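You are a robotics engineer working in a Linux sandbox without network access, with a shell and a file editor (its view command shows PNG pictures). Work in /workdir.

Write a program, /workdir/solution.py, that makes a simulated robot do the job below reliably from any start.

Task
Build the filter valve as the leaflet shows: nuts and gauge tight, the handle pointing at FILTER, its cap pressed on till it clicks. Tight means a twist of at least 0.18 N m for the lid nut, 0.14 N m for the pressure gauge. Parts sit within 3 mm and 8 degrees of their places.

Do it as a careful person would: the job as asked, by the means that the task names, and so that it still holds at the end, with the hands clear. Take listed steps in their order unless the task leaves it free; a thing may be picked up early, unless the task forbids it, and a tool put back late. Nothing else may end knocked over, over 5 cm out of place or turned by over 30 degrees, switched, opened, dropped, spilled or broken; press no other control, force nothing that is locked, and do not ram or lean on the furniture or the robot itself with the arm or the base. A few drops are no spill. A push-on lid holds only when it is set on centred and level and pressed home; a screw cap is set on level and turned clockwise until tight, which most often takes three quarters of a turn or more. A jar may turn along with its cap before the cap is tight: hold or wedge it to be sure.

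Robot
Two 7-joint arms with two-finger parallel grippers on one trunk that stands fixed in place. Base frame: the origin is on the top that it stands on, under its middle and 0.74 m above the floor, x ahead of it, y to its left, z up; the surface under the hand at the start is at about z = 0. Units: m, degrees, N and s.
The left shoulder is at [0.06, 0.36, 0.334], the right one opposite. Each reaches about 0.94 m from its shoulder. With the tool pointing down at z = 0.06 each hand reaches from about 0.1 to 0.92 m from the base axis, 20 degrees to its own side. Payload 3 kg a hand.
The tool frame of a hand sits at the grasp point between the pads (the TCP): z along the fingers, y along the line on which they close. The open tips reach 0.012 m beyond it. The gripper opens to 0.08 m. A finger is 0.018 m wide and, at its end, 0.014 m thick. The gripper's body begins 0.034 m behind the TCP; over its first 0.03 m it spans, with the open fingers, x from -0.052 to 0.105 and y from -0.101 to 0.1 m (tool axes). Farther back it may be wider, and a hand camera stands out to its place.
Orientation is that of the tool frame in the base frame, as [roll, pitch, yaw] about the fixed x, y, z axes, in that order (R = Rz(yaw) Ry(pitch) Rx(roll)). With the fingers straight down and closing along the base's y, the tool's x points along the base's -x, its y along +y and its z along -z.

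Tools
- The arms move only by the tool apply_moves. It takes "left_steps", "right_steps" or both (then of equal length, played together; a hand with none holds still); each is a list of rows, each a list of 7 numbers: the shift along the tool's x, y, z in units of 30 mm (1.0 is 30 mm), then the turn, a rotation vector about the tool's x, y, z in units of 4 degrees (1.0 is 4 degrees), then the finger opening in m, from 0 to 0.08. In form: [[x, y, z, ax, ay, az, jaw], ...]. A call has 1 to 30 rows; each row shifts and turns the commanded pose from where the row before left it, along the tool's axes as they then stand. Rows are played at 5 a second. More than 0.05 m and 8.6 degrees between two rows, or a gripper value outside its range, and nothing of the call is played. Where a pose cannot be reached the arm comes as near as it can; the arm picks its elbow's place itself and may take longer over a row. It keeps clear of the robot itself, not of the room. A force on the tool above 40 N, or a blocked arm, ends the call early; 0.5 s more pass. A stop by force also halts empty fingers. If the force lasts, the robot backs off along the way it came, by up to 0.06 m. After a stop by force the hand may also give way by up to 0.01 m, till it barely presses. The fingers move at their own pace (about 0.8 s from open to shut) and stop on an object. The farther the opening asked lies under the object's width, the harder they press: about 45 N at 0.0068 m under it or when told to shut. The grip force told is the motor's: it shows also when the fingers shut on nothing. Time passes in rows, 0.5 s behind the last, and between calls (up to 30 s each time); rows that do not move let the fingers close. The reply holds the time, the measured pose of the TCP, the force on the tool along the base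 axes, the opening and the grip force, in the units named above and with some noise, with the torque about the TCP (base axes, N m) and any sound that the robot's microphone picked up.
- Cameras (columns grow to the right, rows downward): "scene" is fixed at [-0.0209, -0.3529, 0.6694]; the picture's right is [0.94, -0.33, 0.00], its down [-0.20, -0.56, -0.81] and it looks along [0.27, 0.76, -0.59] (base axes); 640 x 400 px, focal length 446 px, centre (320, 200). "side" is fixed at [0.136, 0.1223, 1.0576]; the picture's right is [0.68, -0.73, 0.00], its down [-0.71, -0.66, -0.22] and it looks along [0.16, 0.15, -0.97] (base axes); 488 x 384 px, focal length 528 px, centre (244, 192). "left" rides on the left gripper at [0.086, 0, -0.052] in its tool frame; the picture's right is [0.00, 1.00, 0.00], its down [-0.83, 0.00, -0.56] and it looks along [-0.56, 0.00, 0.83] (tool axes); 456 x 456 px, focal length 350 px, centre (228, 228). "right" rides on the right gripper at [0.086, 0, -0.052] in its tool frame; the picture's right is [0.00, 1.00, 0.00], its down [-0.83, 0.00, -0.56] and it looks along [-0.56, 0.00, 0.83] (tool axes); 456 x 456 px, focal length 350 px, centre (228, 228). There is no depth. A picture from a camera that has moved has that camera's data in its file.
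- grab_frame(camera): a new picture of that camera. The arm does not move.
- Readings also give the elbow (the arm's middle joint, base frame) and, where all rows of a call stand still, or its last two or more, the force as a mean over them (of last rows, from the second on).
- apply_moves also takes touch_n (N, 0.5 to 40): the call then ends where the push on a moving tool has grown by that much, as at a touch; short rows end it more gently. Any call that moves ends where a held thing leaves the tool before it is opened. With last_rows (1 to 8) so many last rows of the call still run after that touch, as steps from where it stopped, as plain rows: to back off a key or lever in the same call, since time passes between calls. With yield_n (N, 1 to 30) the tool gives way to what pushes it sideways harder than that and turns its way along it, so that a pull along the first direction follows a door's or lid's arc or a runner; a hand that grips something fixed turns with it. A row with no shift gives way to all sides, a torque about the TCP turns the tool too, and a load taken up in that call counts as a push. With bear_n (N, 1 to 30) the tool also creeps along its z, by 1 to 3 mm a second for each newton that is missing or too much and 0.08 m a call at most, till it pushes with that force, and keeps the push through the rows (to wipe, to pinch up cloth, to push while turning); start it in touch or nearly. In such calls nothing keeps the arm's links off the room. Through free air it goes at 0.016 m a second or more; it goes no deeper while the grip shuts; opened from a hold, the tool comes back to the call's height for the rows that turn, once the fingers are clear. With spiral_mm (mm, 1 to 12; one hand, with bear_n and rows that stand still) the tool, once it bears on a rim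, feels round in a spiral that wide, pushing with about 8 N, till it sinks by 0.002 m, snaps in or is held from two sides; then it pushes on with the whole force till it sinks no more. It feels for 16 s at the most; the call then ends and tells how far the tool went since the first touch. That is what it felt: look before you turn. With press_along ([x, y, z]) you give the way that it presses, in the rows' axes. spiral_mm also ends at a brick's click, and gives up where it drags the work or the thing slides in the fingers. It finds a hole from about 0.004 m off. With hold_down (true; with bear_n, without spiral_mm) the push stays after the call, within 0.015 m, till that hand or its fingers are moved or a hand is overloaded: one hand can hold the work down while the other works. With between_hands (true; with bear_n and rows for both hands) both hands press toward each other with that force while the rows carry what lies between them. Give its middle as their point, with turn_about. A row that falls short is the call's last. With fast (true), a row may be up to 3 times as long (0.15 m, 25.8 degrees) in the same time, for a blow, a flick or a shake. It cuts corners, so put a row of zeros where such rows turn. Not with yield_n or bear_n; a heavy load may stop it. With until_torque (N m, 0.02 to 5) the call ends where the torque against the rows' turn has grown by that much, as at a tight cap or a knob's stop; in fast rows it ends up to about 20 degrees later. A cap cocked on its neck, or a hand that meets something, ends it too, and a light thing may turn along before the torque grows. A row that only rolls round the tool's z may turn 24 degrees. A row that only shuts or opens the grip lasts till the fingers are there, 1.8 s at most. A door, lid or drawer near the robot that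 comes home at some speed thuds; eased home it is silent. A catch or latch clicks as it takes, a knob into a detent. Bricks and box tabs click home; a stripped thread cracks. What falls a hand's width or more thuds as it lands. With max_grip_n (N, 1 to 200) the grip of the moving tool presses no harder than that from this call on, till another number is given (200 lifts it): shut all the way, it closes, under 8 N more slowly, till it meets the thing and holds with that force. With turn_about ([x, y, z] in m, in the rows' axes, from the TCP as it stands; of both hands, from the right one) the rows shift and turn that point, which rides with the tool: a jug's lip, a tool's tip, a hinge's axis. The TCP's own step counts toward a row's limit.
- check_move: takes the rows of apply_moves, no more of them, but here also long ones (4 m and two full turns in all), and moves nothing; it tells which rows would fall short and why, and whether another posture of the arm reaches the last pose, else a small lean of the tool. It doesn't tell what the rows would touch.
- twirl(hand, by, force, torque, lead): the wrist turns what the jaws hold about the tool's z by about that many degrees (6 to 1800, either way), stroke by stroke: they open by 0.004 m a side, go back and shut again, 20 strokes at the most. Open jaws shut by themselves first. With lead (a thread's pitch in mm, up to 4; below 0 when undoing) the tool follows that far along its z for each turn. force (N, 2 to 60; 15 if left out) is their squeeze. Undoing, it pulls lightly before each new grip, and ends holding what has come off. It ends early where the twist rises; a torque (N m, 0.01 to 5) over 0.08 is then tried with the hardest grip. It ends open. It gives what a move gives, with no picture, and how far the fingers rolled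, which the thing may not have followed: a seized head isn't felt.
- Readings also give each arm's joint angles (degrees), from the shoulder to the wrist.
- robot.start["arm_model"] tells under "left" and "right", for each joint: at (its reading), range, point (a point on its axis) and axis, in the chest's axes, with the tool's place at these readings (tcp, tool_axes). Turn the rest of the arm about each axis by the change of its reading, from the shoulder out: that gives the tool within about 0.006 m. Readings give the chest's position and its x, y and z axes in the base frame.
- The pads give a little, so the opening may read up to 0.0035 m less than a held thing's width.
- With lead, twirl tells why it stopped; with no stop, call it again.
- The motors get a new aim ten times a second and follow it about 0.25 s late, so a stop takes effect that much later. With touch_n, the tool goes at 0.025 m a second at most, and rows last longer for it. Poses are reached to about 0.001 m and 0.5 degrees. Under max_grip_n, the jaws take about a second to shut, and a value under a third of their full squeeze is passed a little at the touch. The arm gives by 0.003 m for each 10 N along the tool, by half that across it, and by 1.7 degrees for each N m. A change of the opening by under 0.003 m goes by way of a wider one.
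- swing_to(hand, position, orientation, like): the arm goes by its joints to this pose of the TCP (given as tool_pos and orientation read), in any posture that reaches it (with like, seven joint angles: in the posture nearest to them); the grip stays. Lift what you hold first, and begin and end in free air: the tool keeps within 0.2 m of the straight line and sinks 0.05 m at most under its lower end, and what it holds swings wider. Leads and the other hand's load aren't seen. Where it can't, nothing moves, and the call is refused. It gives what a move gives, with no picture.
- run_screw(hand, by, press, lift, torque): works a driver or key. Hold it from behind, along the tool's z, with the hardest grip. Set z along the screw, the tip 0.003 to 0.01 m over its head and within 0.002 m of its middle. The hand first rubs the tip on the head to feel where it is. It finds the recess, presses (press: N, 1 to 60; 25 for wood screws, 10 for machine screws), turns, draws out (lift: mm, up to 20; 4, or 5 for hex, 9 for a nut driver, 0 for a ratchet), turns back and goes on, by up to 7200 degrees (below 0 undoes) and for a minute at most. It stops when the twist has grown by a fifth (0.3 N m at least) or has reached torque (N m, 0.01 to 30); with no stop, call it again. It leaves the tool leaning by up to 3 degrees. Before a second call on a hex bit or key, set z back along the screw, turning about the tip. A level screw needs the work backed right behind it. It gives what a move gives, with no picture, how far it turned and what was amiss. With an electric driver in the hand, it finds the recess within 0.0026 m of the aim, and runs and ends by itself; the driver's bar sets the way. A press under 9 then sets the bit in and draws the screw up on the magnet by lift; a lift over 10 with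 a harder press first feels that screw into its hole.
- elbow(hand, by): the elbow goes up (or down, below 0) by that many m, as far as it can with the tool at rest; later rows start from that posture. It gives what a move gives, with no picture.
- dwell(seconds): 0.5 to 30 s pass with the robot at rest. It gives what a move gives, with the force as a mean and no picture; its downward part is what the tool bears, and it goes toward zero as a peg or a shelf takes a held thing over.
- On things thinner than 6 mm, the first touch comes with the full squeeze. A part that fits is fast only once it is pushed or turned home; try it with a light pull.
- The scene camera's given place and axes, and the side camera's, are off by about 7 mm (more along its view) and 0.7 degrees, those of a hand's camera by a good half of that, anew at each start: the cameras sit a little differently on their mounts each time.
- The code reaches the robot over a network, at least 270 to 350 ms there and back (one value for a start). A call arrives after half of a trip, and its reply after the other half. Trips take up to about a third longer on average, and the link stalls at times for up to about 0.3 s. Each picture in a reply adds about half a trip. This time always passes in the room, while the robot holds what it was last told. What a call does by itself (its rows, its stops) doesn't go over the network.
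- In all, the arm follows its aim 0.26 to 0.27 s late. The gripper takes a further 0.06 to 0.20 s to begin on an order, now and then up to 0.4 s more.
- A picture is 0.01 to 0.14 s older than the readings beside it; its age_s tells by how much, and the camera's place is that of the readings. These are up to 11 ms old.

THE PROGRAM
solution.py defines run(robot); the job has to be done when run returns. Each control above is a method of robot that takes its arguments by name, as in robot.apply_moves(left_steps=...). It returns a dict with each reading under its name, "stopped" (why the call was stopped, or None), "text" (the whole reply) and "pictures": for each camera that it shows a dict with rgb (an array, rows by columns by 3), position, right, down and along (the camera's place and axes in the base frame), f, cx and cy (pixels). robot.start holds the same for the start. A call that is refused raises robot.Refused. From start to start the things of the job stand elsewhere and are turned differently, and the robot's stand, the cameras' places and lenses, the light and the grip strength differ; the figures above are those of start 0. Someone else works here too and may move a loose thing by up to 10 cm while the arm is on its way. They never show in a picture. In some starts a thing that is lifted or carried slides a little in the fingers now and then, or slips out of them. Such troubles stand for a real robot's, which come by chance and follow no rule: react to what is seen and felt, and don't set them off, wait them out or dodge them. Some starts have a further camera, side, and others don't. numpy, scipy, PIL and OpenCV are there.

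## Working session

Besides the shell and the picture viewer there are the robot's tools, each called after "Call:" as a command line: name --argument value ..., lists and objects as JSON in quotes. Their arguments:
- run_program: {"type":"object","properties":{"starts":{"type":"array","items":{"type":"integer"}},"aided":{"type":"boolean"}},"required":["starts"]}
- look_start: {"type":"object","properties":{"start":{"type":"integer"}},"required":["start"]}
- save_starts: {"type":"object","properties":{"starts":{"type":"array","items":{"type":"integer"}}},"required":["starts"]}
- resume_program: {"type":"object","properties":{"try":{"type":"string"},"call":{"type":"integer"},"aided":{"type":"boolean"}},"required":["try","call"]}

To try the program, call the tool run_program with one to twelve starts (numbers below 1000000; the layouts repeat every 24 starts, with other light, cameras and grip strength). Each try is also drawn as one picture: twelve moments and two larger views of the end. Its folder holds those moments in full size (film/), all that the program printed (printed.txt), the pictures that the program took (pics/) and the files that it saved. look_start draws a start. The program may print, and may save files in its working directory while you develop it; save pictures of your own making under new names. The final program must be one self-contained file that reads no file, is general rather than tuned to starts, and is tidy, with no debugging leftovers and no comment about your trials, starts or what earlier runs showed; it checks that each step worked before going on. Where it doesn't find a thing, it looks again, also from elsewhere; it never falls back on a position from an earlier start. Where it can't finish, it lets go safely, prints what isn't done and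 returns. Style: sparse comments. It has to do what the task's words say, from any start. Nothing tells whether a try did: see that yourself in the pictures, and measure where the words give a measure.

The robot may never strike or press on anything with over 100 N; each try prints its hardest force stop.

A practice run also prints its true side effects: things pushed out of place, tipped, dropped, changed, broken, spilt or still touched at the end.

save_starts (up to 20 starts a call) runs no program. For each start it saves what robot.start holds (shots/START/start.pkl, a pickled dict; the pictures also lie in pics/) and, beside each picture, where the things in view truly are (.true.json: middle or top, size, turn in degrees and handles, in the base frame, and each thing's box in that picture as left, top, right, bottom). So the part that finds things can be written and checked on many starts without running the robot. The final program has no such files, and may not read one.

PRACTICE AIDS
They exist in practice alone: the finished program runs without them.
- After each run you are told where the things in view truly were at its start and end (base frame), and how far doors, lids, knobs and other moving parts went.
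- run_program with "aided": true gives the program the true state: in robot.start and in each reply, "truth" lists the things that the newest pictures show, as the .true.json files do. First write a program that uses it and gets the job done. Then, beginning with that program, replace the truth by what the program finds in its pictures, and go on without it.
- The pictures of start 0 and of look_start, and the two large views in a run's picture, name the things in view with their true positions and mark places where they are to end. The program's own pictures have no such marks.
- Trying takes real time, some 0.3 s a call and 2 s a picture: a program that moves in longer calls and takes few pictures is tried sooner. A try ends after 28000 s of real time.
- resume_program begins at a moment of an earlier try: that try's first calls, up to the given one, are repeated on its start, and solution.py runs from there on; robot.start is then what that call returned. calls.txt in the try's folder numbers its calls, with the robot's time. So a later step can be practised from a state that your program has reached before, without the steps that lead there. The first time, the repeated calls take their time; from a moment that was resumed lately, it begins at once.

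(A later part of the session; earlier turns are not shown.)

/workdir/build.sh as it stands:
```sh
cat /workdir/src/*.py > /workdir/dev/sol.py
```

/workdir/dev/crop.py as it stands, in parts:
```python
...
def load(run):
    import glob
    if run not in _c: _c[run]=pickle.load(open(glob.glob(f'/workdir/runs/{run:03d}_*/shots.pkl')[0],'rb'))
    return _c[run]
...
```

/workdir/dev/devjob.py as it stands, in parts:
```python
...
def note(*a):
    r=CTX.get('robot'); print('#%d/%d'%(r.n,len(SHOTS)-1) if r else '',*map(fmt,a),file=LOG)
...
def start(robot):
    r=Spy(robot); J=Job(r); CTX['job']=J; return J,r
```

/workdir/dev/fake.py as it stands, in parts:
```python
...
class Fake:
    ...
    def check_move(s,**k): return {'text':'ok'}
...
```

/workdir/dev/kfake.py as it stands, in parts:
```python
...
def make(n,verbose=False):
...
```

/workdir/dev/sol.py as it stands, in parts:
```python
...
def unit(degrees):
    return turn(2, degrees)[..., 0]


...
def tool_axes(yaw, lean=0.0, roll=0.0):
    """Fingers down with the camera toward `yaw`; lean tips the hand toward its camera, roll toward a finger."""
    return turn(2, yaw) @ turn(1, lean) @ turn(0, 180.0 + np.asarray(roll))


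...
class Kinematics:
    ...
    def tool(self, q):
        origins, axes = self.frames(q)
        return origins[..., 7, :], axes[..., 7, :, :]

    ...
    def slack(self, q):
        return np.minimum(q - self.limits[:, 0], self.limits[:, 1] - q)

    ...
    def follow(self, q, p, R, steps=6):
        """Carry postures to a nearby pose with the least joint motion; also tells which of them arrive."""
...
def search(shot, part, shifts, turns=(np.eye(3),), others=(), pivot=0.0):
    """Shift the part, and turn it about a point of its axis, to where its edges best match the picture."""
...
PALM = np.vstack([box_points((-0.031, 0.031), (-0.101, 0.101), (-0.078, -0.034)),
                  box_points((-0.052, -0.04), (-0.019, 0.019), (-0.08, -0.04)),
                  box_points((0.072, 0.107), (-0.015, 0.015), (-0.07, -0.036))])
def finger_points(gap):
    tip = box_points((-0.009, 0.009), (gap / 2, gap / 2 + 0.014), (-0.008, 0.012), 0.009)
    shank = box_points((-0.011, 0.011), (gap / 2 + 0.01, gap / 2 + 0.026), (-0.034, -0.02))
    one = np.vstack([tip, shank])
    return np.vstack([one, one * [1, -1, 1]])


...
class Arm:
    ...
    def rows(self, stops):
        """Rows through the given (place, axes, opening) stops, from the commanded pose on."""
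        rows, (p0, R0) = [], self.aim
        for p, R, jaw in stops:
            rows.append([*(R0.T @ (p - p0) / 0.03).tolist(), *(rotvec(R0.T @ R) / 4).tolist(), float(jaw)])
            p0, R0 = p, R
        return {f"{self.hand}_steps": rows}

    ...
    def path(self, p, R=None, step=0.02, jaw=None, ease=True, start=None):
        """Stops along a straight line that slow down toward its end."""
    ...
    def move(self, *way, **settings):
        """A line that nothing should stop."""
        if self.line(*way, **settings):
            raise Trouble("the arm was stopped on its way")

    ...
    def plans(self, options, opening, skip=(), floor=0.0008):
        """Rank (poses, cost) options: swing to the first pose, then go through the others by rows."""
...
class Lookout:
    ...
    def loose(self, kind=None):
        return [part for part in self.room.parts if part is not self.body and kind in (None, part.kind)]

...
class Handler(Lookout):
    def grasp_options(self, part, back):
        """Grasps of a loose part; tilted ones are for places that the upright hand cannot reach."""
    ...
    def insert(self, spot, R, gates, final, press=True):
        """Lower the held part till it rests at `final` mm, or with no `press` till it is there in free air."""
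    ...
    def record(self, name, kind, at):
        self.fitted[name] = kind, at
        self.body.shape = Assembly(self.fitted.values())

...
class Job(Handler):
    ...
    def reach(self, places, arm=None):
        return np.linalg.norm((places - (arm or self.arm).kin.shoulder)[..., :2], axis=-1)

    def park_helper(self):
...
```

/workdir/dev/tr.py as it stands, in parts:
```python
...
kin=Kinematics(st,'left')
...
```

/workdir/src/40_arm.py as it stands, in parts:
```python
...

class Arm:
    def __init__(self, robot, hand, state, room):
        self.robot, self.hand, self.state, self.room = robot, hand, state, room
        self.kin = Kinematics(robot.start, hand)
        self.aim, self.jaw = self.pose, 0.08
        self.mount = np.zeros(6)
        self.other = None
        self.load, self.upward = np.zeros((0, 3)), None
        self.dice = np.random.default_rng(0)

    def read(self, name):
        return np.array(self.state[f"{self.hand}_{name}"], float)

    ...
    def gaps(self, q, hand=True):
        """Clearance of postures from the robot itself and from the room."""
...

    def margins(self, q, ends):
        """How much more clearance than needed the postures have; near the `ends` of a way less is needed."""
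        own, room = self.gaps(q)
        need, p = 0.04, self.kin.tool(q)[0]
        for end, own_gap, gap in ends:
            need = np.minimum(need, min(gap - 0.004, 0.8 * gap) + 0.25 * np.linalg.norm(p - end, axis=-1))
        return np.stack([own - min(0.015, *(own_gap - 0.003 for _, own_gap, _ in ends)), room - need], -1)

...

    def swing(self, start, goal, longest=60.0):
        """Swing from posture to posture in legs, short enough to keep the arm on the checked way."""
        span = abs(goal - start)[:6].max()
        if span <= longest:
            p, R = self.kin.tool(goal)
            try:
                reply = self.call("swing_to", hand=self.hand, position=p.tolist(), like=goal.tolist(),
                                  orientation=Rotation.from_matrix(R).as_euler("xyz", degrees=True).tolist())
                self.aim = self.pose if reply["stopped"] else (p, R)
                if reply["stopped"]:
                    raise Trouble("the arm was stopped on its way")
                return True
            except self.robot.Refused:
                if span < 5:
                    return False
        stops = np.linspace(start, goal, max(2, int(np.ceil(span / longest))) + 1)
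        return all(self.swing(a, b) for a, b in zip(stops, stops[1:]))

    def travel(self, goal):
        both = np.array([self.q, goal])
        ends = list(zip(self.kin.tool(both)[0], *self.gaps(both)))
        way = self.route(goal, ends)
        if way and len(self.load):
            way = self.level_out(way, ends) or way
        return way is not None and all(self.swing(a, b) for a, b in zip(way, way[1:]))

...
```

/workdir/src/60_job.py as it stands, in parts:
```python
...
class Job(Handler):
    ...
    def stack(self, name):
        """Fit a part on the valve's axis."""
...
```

```bash
cd /workdir; cat > ed.py <<'E'
def sub(path,a,b,n=1):
    s=open(path).read(); assert s.count(a)>=1,(path,a); open(path,'w').write(s.replace(a,b) if n==0 else s.replace(a,b,n))
def between(path,a,b,new):
    s=open(path).read(); i=s.index(a); j=s.index(b,i); open(path,'w').write(s[:i]+new+s[j:])
P,V,F,A,L,H,J=['/workdir/src/'+n for n in('20_parts.py','30_vision.py','35_find.py','40_arm.py','50_look.py','55_hands.py','60_job.py')]
E
python - <<'E'
from ed import *
between(A,'    def margins(','    def swing(self','')
between(A,'        both = np.array([self.q, goal])','        return way is not None','''        way = Journey(self, goal).way()
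''')
sub(A,'class Arm:\n','''class Journey:
    """Finds postures to swing through on the way to a goal, clear of the room and with the hand about upright."""

    def __init__(self, arm, goal):
        self.arm, self.kin, self.need = arm, arm.kin, 0.04
        self.ends = np.array([arm.q, goal])
        self.places, (self.own, self.room) = arm.kin.tool(self.ends)[0], arm.gaps(self.ends)

    def margins(self, q):
        """How much more clearance than needed the postures have; near the ends of the way less is needed."""
        own, room = self.arm.gaps(q)
        away = np.linalg.norm(self.kin.tool(q)[0][..., None, :] - self.places, axis=-1)
        need = (np.minimum(self.room - 0.004, 0.8 * self.room) + 0.25 * away).min(-1).clip(max=self.need)
        return np.stack([own - min(0.015, self.own.min() - 0.003), room - need], -1)

    def clear(self, a, b):
        q = np.linspace(a, b, int(abs(b - a).max() / 3) + 3)
        return self.margins(q).min() > 0 and self.kin.tool(q)[1][:, 2, 2].max() < -0.6

    def length(self, a, b):
        return max(abs(b - a)[:6].max(), 0.4 * abs(b - a)[6], 200 * np.linalg.norm(np.subtract(*self.kin.tool([a, b])[0])))

    def branch(self, tree, toward, count):
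        """A new leaf: straight above the root at first, later a random one that tends up and to the other end."""
        if count < 3:
            p, R = self.kin.tool(tree[0][0])
            return tree[0] + [self.kin.follow(tree[0], p + [0, 0, 0.06 * (count + 1)], R)[0][0]]
        dice = self.arm.dice
        stem = tree[dice.integers(len(tree))]
        leaves = stem[-1] + dice.normal(size=(max(4, 400 // count), 7)) * dice.uniform(6, 30)
        p, R = self.kin.tool(leaves)
        merit = (np.minimum(p[:, 2], 0.26) - 0.4 * R[:, 2, 2] - np.linalg.norm(leaves - toward, axis=1) / 1000
                 - (self.kin.slack(leaves).min(1) < 4))
        return stem + [leaves[merit.argmax()]]

    def explore(self):
        if self.clear(*self.ends):
            return list(self.ends)
        trees = [[[end]] for end in self.ends]
        for count in range(500):
            side = count % 2
            new = self.branch(trees[side], self.ends[1 - side], count // 2)
            if self.kin.slack(new[-1]).min() < 3 or not self.clear(*new[-2:]):
                continue
            trees[side].append(new)
            for near in sorted(trees[1 - side], key=lambda way: np.linalg.norm(way[-1] - new[-1]))[:3]:
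                if self.clear(new[-1], near[-1]):
                    return self.shorten(near + new[::-1] if side else new + near[::-1])
        return None

    def shorten(self, way, longest=np.inf):
        short = [way[0]]
        while len(way) > 1:
            way = way[next(k for k in range(len(way) - 1, 0, -1)
                           if k == 1 or (self.length(way[0], way[k]) < longest and self.clear(way[0], way[k]))):]
            short.append(way[0])
        return short

    def faults(self, q):
        p, R = self.kin.tool(q)
        height = p[..., 2] + R[..., 2, :] @ self.arm.load.mean(0)
        return np.concatenate([40 * (R @ self.arm.upward)[..., :2], 70 * (height[..., None] - 0.07),
                               1200 * np.minimum(self.margins(q) - 0.014, 0), 2 * np.minimum(self.kin.slack(q) - 7, 0)], -1)

    def level_out(self, way):
        """Bend a way toward carrying the load upright and low."""
        q = np.vstack([np.linspace(a, b, int(self.length(a, b) / 8) + 2)[:-1] for a, b in zip(way, way[1:])] + [way[-1]])
        spring = np.kron(np.diff(np.eye(len(q)), 1, axis=0), np.diag([0.6] * 6 + [0.25]))
        for damping in np.linspace(0.2, 2, 10 if len(q) > 2 else 0):
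            f = self.faults(q[1:-1, None] + 0.5 * np.eye(8, 7, -1))
            J = np.vstack([linalg.block_diag(*((f[:, 1:] - f[:, :1]) / 0.5).transpose(0, 2, 1)), spring[:, 7:-7]])
            step = np.linalg.solve(J.T @ J + damping * np.eye(J.shape[1]), J.T @ np.r_[f[:, 0].ravel(), spring @ q.ravel()])
            q[1:-1] -= step.reshape(-1, 7) / max(1, abs(step).max() / 5)
        return list(q)

    def way(self):
        best = way = self.explore()
        if way and len(self.arm.load):
            self.need = 0.03
            for _ in range(5):
                way = self.level_out(way)
                if all(self.clear(a, b) for a, b in zip(way, way[1:])):
                    best = self.shorten(way, 26)
                way = self.shorten(way, 15)
        return best


class Arm:
''')
E
sh build.sh; cd dev; export OMP_NUM_THREADS=1 OPENBLAS_NUM_THREADS=1; (timeout 570 python kfake.py 14 5 0 1 6 7 9 10 11 12 13 15 > o1.txt 2>&1 &  timeout 570 python kfake.py 2 8 3 4 16 17 18 19 20 21 22 23 > o2.txt 2>&1; wait); cat o1.txt o2.txt | sed 's/!no way for the arm to get th/!R/g'
```

```text
14 [0.38 0.62] gas:7/18°/14; rot:5/45°/31; sea:3/2°/19; spr:9/11°/19; !R !R FAILED upper seat lid:5/2°/24; tilt10 1:10/8°/12; 2:12/8°/15; 3:6/1°/15; 4:10/2°/12; MOVE[0.34 0.07] -45 MOVE[0.34 0.07] 149 gau:8/1°/12; col:4/26°/24; tilt22 han:8/1°/19; cap:7/2°/19; swings 186 37s
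5 [0.38 0.6 ] gas:10/18°/14; rot:12/24°/21; sea:9/10°/20; !R !R FAILED spring sea:4/2°/20; lid:5/1°/24; 1:2/1°/12; 2:11/5°/15; 3:6/3°/15; 4:11/10°/15; MOVE[0.44 0.23] -45 MOVE[0.44 0.23] 135 tilt30 gau:6/1°/13; tilt10 col:12/10°/19; han:5/1°/20; cap:9/8°/19; swings 191 35s
0 [0.45 0.54] tilt20 gas:9/3°/14; rot:5/13°/27; sea:2/0°/24; spr:7/2°/19; sea:4/30°/24; lid:2/0°/28; MOVE[0.38 0.62] -66 1:8/8°/12; 2:4/2°/12; 3:10/5°/15; !R !R FAILED nut 4 swings 93 22s
1 [0.32 0.57] tilt10 gas:13/3°/14; !R !R FAILED rotor sea:2/7°/23; spr:2/41°/23; !R !R FAILED upper seat lid:6/3°/24; tilt10 1:12/12°/12; 2:10/10°/15; tilt10 3:9/1°/15; 4:7/1°/12; MOVE[0.3  0.04] -45 MOVE[0.3  0.04] 165 gau:8/1°/13; col:4/26°/24; tilt15 han:12/7°/20; cap:10/2°/20; swings 176 40s
6 [0.44 0.3 ] gas:3/0°/14; rot:5/1°/21; sea:10/9°/19; spr:5/2°/19; sea:10/11°/20; lid:7/1°/24; !no free place for the valve !no free place for the valve FAILED placing the body swings 59 11s
7 [0.35 0.6 ] tilt20 gas:8/6°/14; rot:10/1°/21; sea:3/0°/20; spr:3/1°/19; sea:9/10°/19; lid:7/2°/24; 1:8/8°/12; 2:4/1°/15; 3:10/9°/16; 4:8/1°/15; MOVE[0.34 0.07] -45 MOVE[0.34 0.07] 149 gau:6/0°/12; col:9/8°/20; tilt15 han:7/4°/20; cap:10/7°/20; swings 193 39s
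9 [0.38 0.27] gas:7/13°/13; rot:5/1°/21; sea:6/2°/20; spr:2/39°/22; !R !R FAILED upper seat lid:7/2°/24; 1:9/5°/12; 2:4/2°/22; 3:7/1°/15; 4:6/1°/11; MOVE[0.34 0.07] -45 MOVE[0.34 0.07] 149 gau:4/2°/13; col:2/0°/24; !R !R FAILED handle !R !R FAILED cap swings 122 30s
10 [0.38 0.57] gas:8/12°/14; rot:11/25°/21; sea:3/2°/19; !R !R FAILED spring sea:3/0°/19; lid:6/1°/24; 1:4/0°/12; 2:11/7°/16; 3:5/1°/15; 4:8/2°/13; MOVE[0.44 0.23] -45 MOVE[0.44 0.23] 135 tilt20 gau:6/1°/13; col:4/26°/24; tilt8 han:8/2°/20; cap:6/1°/19; swings 158 31s
11 [0.38 0.27] gas:3/1°/13; rot:5/2°/21; sea:4/50°/33; spr:5/2°/19; tilt10 sea:5/45°/26; lid:7/2°/24; tilt10 1:11/2°/12; 2:7/2°/13; 3:5/1°/15; 4:6/2°/12; MOVE[0.38 0.12] -45 MOVE[0.36 0.09] 149 gau:4/2°/13; col:4/39°/25; !R !R FAILED handle !R !R FAILED cap swings 138 31s
12 [0.33 0.22] gas:4/2°/14; rot:5/1°/21; sea:2/43°/24; spr:7/3°/20; !R !R FAILED upper seat lid:7/2°/24; MOVE[0.39 0.18] -130 tilt30 1:7/1°/12; 2:5/2°/16; 3:4/1°/15; !R !R FAILED nut 4 swings 64 17s
13 [0.38 0.57] tilt10 gas:10/2°/14; rot:5/52°/36; sea:3/0°/20; spr:4/38°/24; !R !R FAILED upper seat lid:7/1°/24; tilt20 1:10/9°/13; 2:12/8°/15; 3:6/1°/15; 4:9/1°/13; MOVE[0.44 0.23] -45 MOVE[0.44 0.23] 135 gau:5/1°/13; tilt10 col:11/12°/20; tilt22 han:6/2°/20; cap:6/2°/19; swings 185 35s
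15 [0.29 0.62] tilt10 gas:13/11°/14; rot:12/21°/22; sea:3/1°/20; !R !R FAILED spring sea:4/2°/20; lid:6/2°/24; 1:9/51°/38; 2:5/1°/14; 3:8/2°/13; 4:10/10°/12; MOVE[0.3  0.04] -45 MOVE[0.3  0.04] 165 gau:8/3°/13; col:9/8°/20; tilt18 han:4/41°/25; cap:9/8°/19; swings 190 43s
2 [0.37 0.28] gas:4/1°/13; rot:5/1°/21; tilt10 sea:6/9°/24; spr:6/12°/20; sea:3/52°/31; lid:7/2°/24; 1:7/7°/11; 2:13/8°/16; 3:4/1°/13; 4:6/1°/12; MOVE[0.38 0.12] -45 MOVE[0.38 0.12] 149 gau:4/1°/13; col:4/40°/25; !R !R FAILED handle !R !R FAILED cap swings 143 33s
8 [0.38 0.59] gas:9/11°/14; tilt10 rot:14/11°/21; sea:4/45°/30; spr:4/2°/20; sea:3/1°/20; lid:2/7°/27; 1:7/10°/12; 2:9/2°/14; 3:5/1°/15; 4:5/3°/13; MOVE[0.44 0.23] -45 MOVE[0.44 0.23] 135 gau:5/1°/13; !R !R FAILED collar tilt15 han:10/4°/18; cap:9/6°/20; swings 161 32s
3 [0.33 0.62] tilt10 gas:11/1°/14; tilt10 rot:14/11°/21; sea:4/2°/20; tilt10 spr:8/1°/20; sea:3/2°/19; lid:3/5°/27; tilt10 1:4/33°/23; 2:4/37°/28; 3:10/13°/15; 4:11/18°/13; MOVE[0.3  0.04] -29 MOVE[0.3  0.04] 165 tilt30 gau:8/2°/12; !R !R FAILED collar han:5/37°/36; cap:9/1°/19; swings 186 40s
4 [0.33 0.62] tilt10 gas:12/6°/14; tilt20 rot:16/4°/21; sea:8/10°/20; spr:3/2°/20; tilt20 sea:9/2°/19; lid:7/1°/24; 1:12/15°/15; 2:3/40°/24; 3:4/1°/14; 4:11/10°/13; MOVE[0.3  0.04] -29 MOVE[0.3  0.04] 165 gau:9/1°/12; col:5/36°/24; tilt8 han:9/3°/19; cap:9/6°/19; swings 215 43s
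16 [0.35 0.28] gas:10/7°/13; rot:6/1°/21; sea:6/17°/20; spr:3/42°/23; tilt20 sea:7/2°/19; lid:7/2°/24; 1:9/9°/12; 2:5/43°/29; 3:4/0°/14; 4:5/2°/15; MOVE[0.36 0.09] -45 MOVE[0.36 0.09] 149 tilt20 gau:9/5°/13; col:4/1°/20; !R !R FAILED handle cap:9/9°/19; swings 160 34s
17 [0.37 0.59] gas:7/14°/14; rot:8/3°/21; sea:8/10°/20; spr:9/10°/20; !R !R FAILED upper seat lid:5/2°/24; 1:10/7°/13; 2:6/1°/15; 3:9/5°/12; 4:6/1°/13; MOVE[0.44 0.23] -45 MOVE[0.36 0.09] 149 gau:7/1°/13; !R !R FAILED collar tilt22 han:9/4°/19; cap:9/7°/20; swings 180 36s
18 [0.38 0.57] tilt20 gas:10/5°/14; rot:12/22°/21; sea:3/3°/20; spr:4/35°/28; !R !R FAILED upper seat lid:6/2°/24; 1:4/1°/13; 2:10/8°/17; 3:9/5°/13; 4:8/2°/13; MOVE[0.34 0.07] -45 MOVE[0.34 0.07] 149 gau:6/0°/12; col:4/26°/24; tilt8 han:7/3°/19; cap:9/2°/20; swings 180 34s
19 [0.33 0.52] gas:8/12°/14; tilt20 rot:11/1°/21; sea:6/2°/19; spr:2/37°/21; sea:2/8°/24; lid:4/2°/24; MOVE[0.25 0.68] -90 1:7/11°/12; 2:11/6°/15; 3:9/10°/14; tilt10 4:12/10°/12; MOVE[0.3  0.04] -29 MOVE[0.3  0.04] 135 !R !R FAILED tightening nut 2 swings 130 34s
20 [0.36 0.29] gas:5/2°/14; tilt20 rot:7/1°/21; sea:2/1°/24; spr:5/3°/19; sea:5/2°/20; lid:8/2°/24; MOVE[0.39 0.18] 33 1:5/1°/15; 2:5/4°/15; 3:5/2°/14; !R !R FAILED nut 4 swings 70 16s
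21 [0.36 0.68] gas:8/14°/14; tilt30 rot:14/1°/21; sea:3/1°/20; spr:8/9°/19; sea:4/35°/29; lid:2/10°/30; 1:2/0°/11; 2:6/1°/15; 3:4/2°/17; 4:8/1°/13; MOVE[0.34 0.07] -45 MOVE[0.34 0.07] 150 tilt20 gau:7/0°/12; col:3/1°/24; tilt18 han:9/5°/20; cap:10/2°/19; swings 174 33s
22 [0.32 0.64] tilt10 gas:15/2°/14; tilt10 rot:17/21°/21; sea:3/2°/20; !R !R FAILED spring sea:2/0°/24; lid:5/24°/40; 1:5/1°/14; 2:3/44°/26; 3:5/1°/14; 4:7/2°/13; !no free place for the valve !no free place for the valve FAILED tightening nut 4 swings 93 25s
23 [0.23 0.16] MOVE[0.3  0.12] 150 gas:5/1°/13; tilt20 rot:14/4°/21; sea:4/2°/20; tilt20 spr:13/2°/20; sea:5/3°/20; lid:7/2°/24; !no free place for the valve !no free place for the valve FAILED placing the body swings 71 17s
```

```bash
cd /workdir/dev; cat > t24.py <<'E'
from kfake import *
np.set_printoptions(precision=2,suppress=True,linewidth=200)
order=['gasket','rotor','seat','spring','lid','nut','gauge','collar','handle','cap']
for n in map(int,sys.argv[1:]):
    r,J,out,stat=make(n); A=J.arm; b=J.body; allp=list(J.room.parts)
    for k,kind in enumerate(order):
        J.room.parts=[p for p in allp if p.kind not in order[:k]]
        if kind=='seat': J.record('r','rotor',(0,0,49))
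        if kind=='nut': J.record('l','lid',(0,0,60))
        for part in J.loose(kind):
            O=J.grasp_options(part,.035 if kind=='rotor' else .06); w=GRASPS[kind][0]/1000+PLAY
            if not A.plans(O,w,[part]):
                a=bool(A.plans(O,w,[part,b])); c=bool(A.plans(O,w,[p for p in J.room.parts if p is not b])); d=bool(A.plans(O,w,J.room.parts))
                print(n,kind,part.p[:2],round(part.yaw),'r %.3f'%J.reach(part.p),'body %.2f'%np.linalg.norm(part.p-b.p),'ok without body',a,'loose',c,'both',d,flush=True)
E
export OMP_NUM_THREADS=1 OPENBLAS_NUM_THREADS=1; (python t24.py $(seq 0 11) > o1.txt 2>&1 &  python t24.py $(seq 12 23) > o2.txt 2>&1; wait); cat o1.txt o2.txt
```

```text
1 rotor [0.15 0.22] 158 r 0.165 body 0.39 ok without body False loose False both False
1 seat [0.07 0.47] 63 r 0.115 body 0.27 ok without body False loose False both False
2 cap [0.17 0.31] -151 r 0.121 body 0.20 ok without body False loose False both False
3 gauge [0.47 0.67] -42 r 0.512 body 0.15 ok without body True loose False both True
3 collar [0.07 0.49] -132 r 0.127 body 0.29 ok without body False loose False both False
5 spring [0.19 0.36] -69 r 0.127 body 0.30 ok without body False loose False both False
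5 gauge [0.53 0.66] 7 r 0.551 body 0.16 ok without body True loose False both True
7 gauge [0.51 0.65] -72 r 0.533 body 0.16 ok without body True loose False both True
8 collar [0.07 0.47] -89 r 0.115 body 0.33 ok without body False loose False both False
9 seat [0.15 0.27] 51 r 0.127 body 0.23 ok without body False loose False both False
9 cap [0.2  0.35] -172 r 0.137 body 0.20 ok without body False loose False both False
10 spring [0.04 0.48] -114 r 0.118 body 0.36 ok without body False loose False both False
10 gauge [0.52 0.65] -91 r 0.544 body 0.16 ok without body True loose False both True
11 cap [0.12 0.26] 106 r 0.120 body 0.26 ok without body False loose False both False
12 seat [0.14 0.26] -20 r 0.130 body 0.19 ok without body False loose False both False
13 seat [0.52 0.68] 77 r 0.559 body 0.18 ok without body True loose False both True
13 handle [0.53 0.51] 169 r 0.492 body 0.16 ok without body True loose False both True
14 seat [0.52 0.64] 91 r 0.539 body 0.14 ok without body True loose False both True
15 spring [0.03 0.47] 91 r 0.113 body 0.30 ok without body False loose False both False
17 seat [0.14 0.45] 132 r 0.120 body 0.27 ok without body False loose False both False
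17 collar [0.18 0.33] 73 r 0.124 body 0.33 ok without body False loose False both False
18 seat [0.52 0.67] 22 r 0.556 body 0.17 ok without body True loose False both True
19 cap [0.13 0.45] 153 r 0.118 body 0.21 ok without body False loose False both False
22 spring [0.06 0.48] 126 r 0.124 body 0.30 ok without body False loose False both False
22 collar [0.17 0.29] 78 r 0.133 body 0.37 ok without body False loose False both False
```

```bash
cd /workdir/dev; cat > t25.py <<'E'
from tr import *
np.set_printoptions(precision=0,suppress=True,linewidth=220)
# keep-out radius as function of height, fitted from the oracle
O=pickle.load(open('/workdir/runs/023_start2/oracle.pkl','rb')); base=kin.shoulder*[1,1,0]
hand=np.vstack([PALM,finger_points(.08)]); rows=[]
for az,sgn,q,a,b,R,t in O:
    m=re.search(r"row 2 \(row 2: the arm would meet the robot's body; short by ([\d.]+) m and ([\d.]+)",t)
    if not m or az==-70: continue
    p=b+float(m.group(1))*unit(az); pts=p+hand@R.T-base; r=np.hypot(*pts[:,:2].T); k=r.argmin()
    if r[k]<.125: rows.append((round(pts[k,2]*1000),round(r[k]*1000),tuple((hand[k]*1000).round().astype(int).tolist()),round(np.degrees(np.arccos(-R[2,2]))),az))
for r in sorted(set(rows)): print(r,end=' ')
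print()
for lean in range(-60,31,10):
    out=[]
    for yaw in range(0,181,10):
        best=999
        for roll in (0,):
            R=tool_axes(yaw,lean,roll); f=finger_points(.047); drop=-(f@R.T)[:,2].min()
            pts=np.vstack([PALM,f])@R.T+[0,0,drop+.0012]
            if pts[:,2].min()<0.001: continue
            keep=np.where(pts[:,2]<.1,.106,.098)
            with np.errstate(invalid='ignore'): best=min(best,np.nanmax(np.sqrt(keep**2-pts[:,1]**2)-pts[:,0])*1000)
        out.append(best)
    print(lean,np.array(out))
E
python t25.py
```

```text
(75, 85, (31, 101, -34), 15, 80) (75, 86, (31, -101, -34), 15, 80) (75, 88, (-31, 101, -34), 15, 80) (75, 90, (-31, -101, -34), 15, 0) (75, 90, (31, 101, -34), 15, 0) (75, 96, (31, 101, -34), 15, 0) (75, 97, (-31, 101, -34), 15, 0) (75, 97, (31, -101, -34), 15, 0) (77, 81, (107, -15, -36), 15, 80) (77, 91, (107, -15, -36), 15, 0) (77, 96, (107, 15, -36), 15, 0) (78, 84, (107, 15, -36), 15, 80) (78, 94, (107, 15, -36), 15, 0) (85, 89, (-31, -90, -34), 30, 80) (85, 89, (107, -15, -70), 0, 80) (85, 93, (107, 15, -70), 0, 80) (89, 92, (-31, -101, -34), 30, 0) (92, 87, (107, 15, -36), 30, 80) (92, 94, (107, 15, -36), 30, 0) (93, 78, (-31, 101, -34), 30, 80) (93, 78, (31, -101, -34), 30, 80) (93, 79, (31, 101, -34), 30, 80) (93, 84, (31, 101, -78), 0, 80) (93, 85, (31, 101, -34), 30, 0) (93, 88, (-31, 101, -34), 30, 0) (93, 89, (31, -101, -34), 30, 0) (93, 90, (-31, 101, -78), 0, 80) (93, 90, (31, -101, -78), 0, 80) (97, 76, (-31, -101, -34), 30, 80) (97, 77, (31, 101, -34), 30, 80) (97, 83, (31, 101, -34), 30, 80) (97, 84, (-31, 101, -34), 30, 80) (97, 84, (31, -101, -34), 30, 80) (97, 88, (31, 101, -34), 30, 0) (97, 94, (31, 101, -34), 30, 0) (97, 95, (-31, -101, -34), 30, 0) (97, 95, (-31, 101, -34), 30, 0) (97, 103, (31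, -101, -34), 30, 0) (97, 106, (31, -101, -34), 30, 0) (97, 106, (31, -101, -34), 30, 80) (97, 121, (-31, -101, -34), 30, 0) (97, 121, (-31, -101, -34), 30, 80) (99, 74, (107, -15, -36), 30, 80) (99, 77, (107, 15, -36), 30, 80) (99, 84, (107, -15, -36), 30, 0) (99, 88, (107, 15, -36), 30, 0) (100, 76, (107, -15, -36), 30, 80) (100, 77, (107, 15, -36), 30, 80) (100, 86, (107, -15, -36), 30, 0) (100, 88, (107, 15, -36), 30, 0) (133, 125, (-31, 101, -34), 15, 0) (133, 125, (31, -101, -34), 15, 0) (135, 110, (31, 101, -34), 15, 0) (135, 112, (-31, 101, -34), 15, 0) (135, 112, (31, -101, -34), 15, 0) (137, 114, (107, -15, -36), 15, 0) (138, 108, (107, 15, -36), 15, 0) (153, 114, (31, 101, -34), 30, 0) (153, 115, (31, 101, -34), 30, 80) (157, 73, (-31, -101, -34), 30, 80) (157, 73, (31, 101, -34), 30, 80) (157, 78, (31, 101, -34), 30, 80) (157, 81, (-31, 101, -34), 30, 80) (157, 81, (31, -101, -34), 30, 80) (157, 85, (-31, -101, -34), 30, 0) (157, 85, (31, 101, -34), 30, 0) (157, 90, (-31, 101, -34), 30, 0) (157, 92, (31, -101, -34), 30, 0) (157, 98, (31, -101, -34), 30, 0) (157, 99, (31, -101, -34), 30, 80) (157, 101, (31, 101, -34), 30, 0) (157, 107, (-31, -101, -34), 30, 0) (157, 107, (-31, -101, -34), 30, 80) (159, 79, (107, -15, -36), 30, 0) (159, 103, (107, 15, -36), 30, 0) (159, 103, (107, 15, -36), 30, 80) (160, 74, (107, -15, -36), 30, 0) (160, 74, (107, 15, -36), 30, 0) (160, 99, (107, -15, -36), 30, 80) 
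-60 [999 999 999 999 999 999 999 999 999 999 999 999 999 999 999 999 999 999 999]
-50 [201. 203. 200. 214. 229. 235. 232. 220. 210. 207. 202. 191. 175. 153. 140. 141. 142. 141. 139.]
-40 [197. 199. 197. 208. 223. 231. 230. 220. 210. 207. 205. 196. 182. 163. 149. 155. 158. 158. 157.]
-30 [191. 193. 192. 198. 215. 225. 226. 220. 210. 207. 207. 201. 190. 173. 162. 170. 174. 175. 173.]
-20 [182. 184. 184. 187. 205. 217. 221. 218. 210. 207. 209. 205. 196. 181. 173. 185. 193. 195. 194.]
-10 [171. 173. 174. 173. 193. 207. 215. 216. 210. 207. 210. 209. 202. 189. 178. 193. 202. 206. 205.]
0 [158. 160. 161. 160. 178. 195. 206. 211. 210. 207. 210. 211. 206. 195. 181. 198. 209. 214. 213.]
10 [150. 152. 154. 154. 170. 189. 202. 209. 210. 207. 210. 216. 215. 207. 193. 205. 218. 224. 223.]
20 [141. 143. 145. 146. 161. 181. 196. 205. 209. 207. 210. 218. 221. 217. 205. 209. 224. 231. 230.]
30 [999 999 999 999 999 999 999 999 999 999 999 999 999 999 999 999 999 999 999]
```

```bash
cd /workdir; cat > solution.py <<'E'
import sys; sys.path.insert(0,'/workdir/dev')
from devjob import *
def run(robot):
    J,r=start(robot); arm=J.arm
    for a in (J.arm,J.helper):
        p=a.aim[0]; a.move([min(p[0],.5),p[1],max(p[2],.36)],step=.04,ease=False,jaw=.047)
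    J.park_helper()
    out=[]; base=arm.kin.shoulder*[1,1,0]
    for az in (0,90):
        for lean,yaws in ((-50,(180,160,140)),(-42,(180,160,140)),(-30,(180,140)),(0,(0,20,140)),(10,(0,20)),(20,(0,20,35)),(26,(0,20))):
            for yaw in yaws:
                R=tool_axes(az+yaw,lean); z=.0012-(finger_points(.047)@R.T)[:,2].min(); lo,hi=.09,.21; T=[]
                for _ in range(6):
                    m=(lo+hi)/2
                    t=robot.check_move(**arm.rows([(base+m*unit(az)+[0,0,z],R,.047)]))['text']; T.append((m,t))
                    if 'no clear posture' in t: lo=m
                    else: hi=m
                out.append((az,lean,yaw,hi,R,z,T)); note(az,lean,yaw,hi*1000)
        pickle.dump(out,open('oracle.pkl','wb'))
E
```

```text
(no output)
```

Call:
run_program --starts '[2]' --aided true

```text
start 2: the program ran to its end; ended at 78 s after 221 calls; force stops 0; side effects: none; picture: runs/024_start2/film.png
truly, at the start (base frame, m): filter valve body middle [0.356, 0.275, 0.041], turned -87.0 degrees; spider gasket middle [0.275, 0.095, 0.009], turned -70.0 degrees; valve rotor middle [0.246, -0.128, 0.05], turned -40.0 degrees; spring seat middle [0.523, 0.288, 0.004], turned -11.0 degrees; spring seat middle [0.313, 0.444, 0.004], turned -168.0 degrees; valve spring middle [0.063, 0.123, 0.01], turned -32.0 degrees; valve lid middle [0.431, -0.203, 0.028], turned -7.0 degrees; thrust collar middle [0.141, 0.134, 0.004], turned -83.0 degrees; valve handle middle [0.517, 0.152, 0.009], turned -172.0 degrees; lid nut middle [0.377, 0.129, 0.008], turned 109.0 degrees; lid nut middle [0.485, 0.032, 0.008], turned -89.0 degrees; lid nut middle [0.391, 0.074, 0.008], turned -77.0 degrees; lid nut middle [0.479, -0.034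, 0.008], turned 83.0 degrees; stem cap middle [0.169, 0.307, 0.006], turned -151.0 degrees; pressure gauge middle [0.404, 0.495, 0.015], turned 173.0 degrees; carton of filter cartridges middle [0.655, 0.51, 0.06], turned -87.0 degrees
truly, at the end (base frame, m): filter valve body middle [0.356, 0.275, 0.041], turned -87.0 degrees; spider gasket middle [0.275, 0.095, 0.009], turned -70.0 degrees; valve rotor middle [0.246, -0.128, 0.05], turned -40.0 degrees; spring seat middle [0.523, 0.288, 0.004], turned -11.0 degrees; spring seat middle [0.313, 0.444, 0.004], turned -168.0 degrees; valve spring middle [0.063, 0.123, 0.01], turned -32.0 degrees; valve lid middle [0.431, -0.203, 0.028], turned -7.0 degrees; thrust collar middle [0.141, 0.134, 0.004], turned -83.0 degrees; valve handle middle [0.517, 0.152, 0.009], turned -172.0 degrees; lid nut middle [0.377, 0.129, 0.008], turned 109.0 degrees; lid nut middle [0.485, 0.032, 0.008], turned -89.0 degrees; lid nut middle [0.391, 0.074, 0.008], turned -77.0 degrees; lid nut middle [0.479, -0.034, 0.008], turned 83.0 degrees; stem cap middle [0.169, 0.307, 0.006], turned -151.0 degrees; pressure gauge middle [0.404, 0.495, 0.015], turned 173.0 degrees; carton of filter cartridges middle [0.655, 0.51, 0.06], turned -87.0 degrees
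```

```bash
cd /workdir/dev; cut -d' ' -f2- ../runs/024_start2/log.txt | paste -sd';'; python - <<'E'
from tr import *
O=pickle.load(open('/workdir/runs/024_start2/oracle.pkl','rb'))
for o in O[:1]+O[13:14]:
    for m,t in o[-1]: print(round(m*1000),t[20:300])
E
```

```text
0 -50 180 125.6;0 -50 160 127.5;0 -50 140 127.5;0 -42 180 140.6;0 -42 160 140.6;0 -42 140 136.9;0 -30 180 163.1;0 -30 140 148.1;0 0 0 155.6;0 0 20 157.5;0 0 140 166.9;0 10 0 146.2;0 10 20 148.1;0 20 0 136.9;0 20 20 138.8;0 20 35 140.6;0 26 0 129.4;0 26 20 133.1;90 -50 180 114.4;90 -50 160 116.2;90 -50 140 116.2;90 -42 180 129.4;90 -42 160 129.4;90 -42 140 125.6;90 -30 180 150.0;90 -30 140 138.8;90 0 0 142.5;90 0 20 144.4;90 0 140 185.6;90 10 0 133.1;90 10 20 136.9;90 20 0 123.8;90 20 20 127.5;90 20 35 150.0;90 26 0 118.1;90 26 20 123.8
150 h
120  short: row 1 (row 1: the arm would meet the robot's body; short by 0.013 m and 1.0 degrees; no clear posture reaches the last pose from here; it does with the tool turned by [-7.0, 11.0, 8.0] degrees about the base axes)
135 h
128 h
124  short: row 1 (row 1: the arm would meet the robot's body; short by 0.006 m and 1.0 degrees; no clear posture reaches the last pose from here; it does with the tool turned by [-7.0, 11.0, 8.0] degrees about the base axes)
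126 h
150  short: row 1 (row 1: the arm would meet the robot's body; short by 0.038 m and 15.0 degrees; another posture of the arm reaches the last pose)
120  short: row 1 (row 1: the arm would meet the robot's body; short by 0.144 m and 54.0 degrees; no clear posture reaches the last pose from here; it does with the tool turned by [0.0, 15.0, 0.0] degrees about the base axes)
135  short: row 1 (row 1: the arm would meet the robot's body; short by 0.106 m and 40.0 degrees; no clear posture reaches the last pose from here; it does with the tool turned by [-14.0, 0.0, 5.0] degrees about the base axes)
143  short: row 1 (row 1: the arm would meet the robot's body; short by 0.08 m and 32.0 degrees; another posture of the arm reaches the last pose)
139  short: row 1 (row 1: the arm would meet the robot's body; short by 0.095 m and 37.0 degrees; another posture of the arm reaches the last pose)
137  short: row 1 (row 1: the arm would meet the robot's body; short by 0.1 m and 38.0 degrees; another posture of the arm reaches the last pose)
```

```bash
cd /workdir; ls; wc -l src/*.py; cat build.sh; cat ed.py; cat solution.py | head -50
```

```text
build.sh
dev
ed.py
lay.py
lay2.py
mont.py
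pics
runs
shm.py
shots
solution.py
src
start0
   10 src/00_head.py
  134 src/10_kin.py
  152 src/20_parts.py
  194 src/30_vision.py
   95 src/35_find.py
  330 src/40_arm.py
  148 src/50_look.py
  262 src/55_hands.py
  323 src/60_job.py
 1648 total
cat /workdir/src/*.py > /workdir/dev/sol.py
def sub(path,a,b,n=1):
    s=open(path).read(); assert s.count(a)>=1,(path,a); open(path,'w').write(s.replace(a,b) if n==0 else s.replace(a,b,n))
def between(path,a,b,new):
    s=open(path).read(); i=s.index(a); j=s.index(b,i); open(path,'w').write(s[:i]+new+s[j:])
P,V,F,A,L,H,J=['/workdir/src/'+n for n in('20_parts.py','30_vision.py','35_find.py','40_arm.py','50_look.py','55_hands.py','60_job.py')]
import sys; sys.path.insert(0,'/workdir/dev')
from devjob import *
def run(robot):
    J,r=start(robot); arm=J.arm
    for a in (J.arm,J.helper):
        p=a.aim[0]; a.move([min(p[0],.5),p[1],max(p[2],.36)],step=.04,ease=False,jaw=.047)
    J.park_helper()
    out=[]; base=arm.kin.shoulder*[1,1,0]
    for az in (0,90):
        for lean,yaws in ((-50,(180,160,140)),(-42,(180,160,140)),(-30,(180,140)),(0,(0,20,140)),(10,(0,20)),(20,(0,20,35)),(26,(0,20))):
            for yaw in yaws:
                R=tool_axes(az+yaw,lean); z=.0012-(finger_points(.047)@R.T)[:,2].min(); lo,hi=.09,.21; T=[]
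                for _ in range(6):
                    m=(lo+hi)/2
                    t=robot.check_move(**arm.rows([(base+m*unit(az)+[0,0,z],R,.047)]))['text']; T.append((m,t))
                    if 'no clear posture' in t: lo=m
                    else: hi=m
                out.append((az,lean,yaw,hi,R,z,T)); note(az,lean,yaw,hi*1000)
        pickle.dump(out,open('oracle.pkl','wb'))
```

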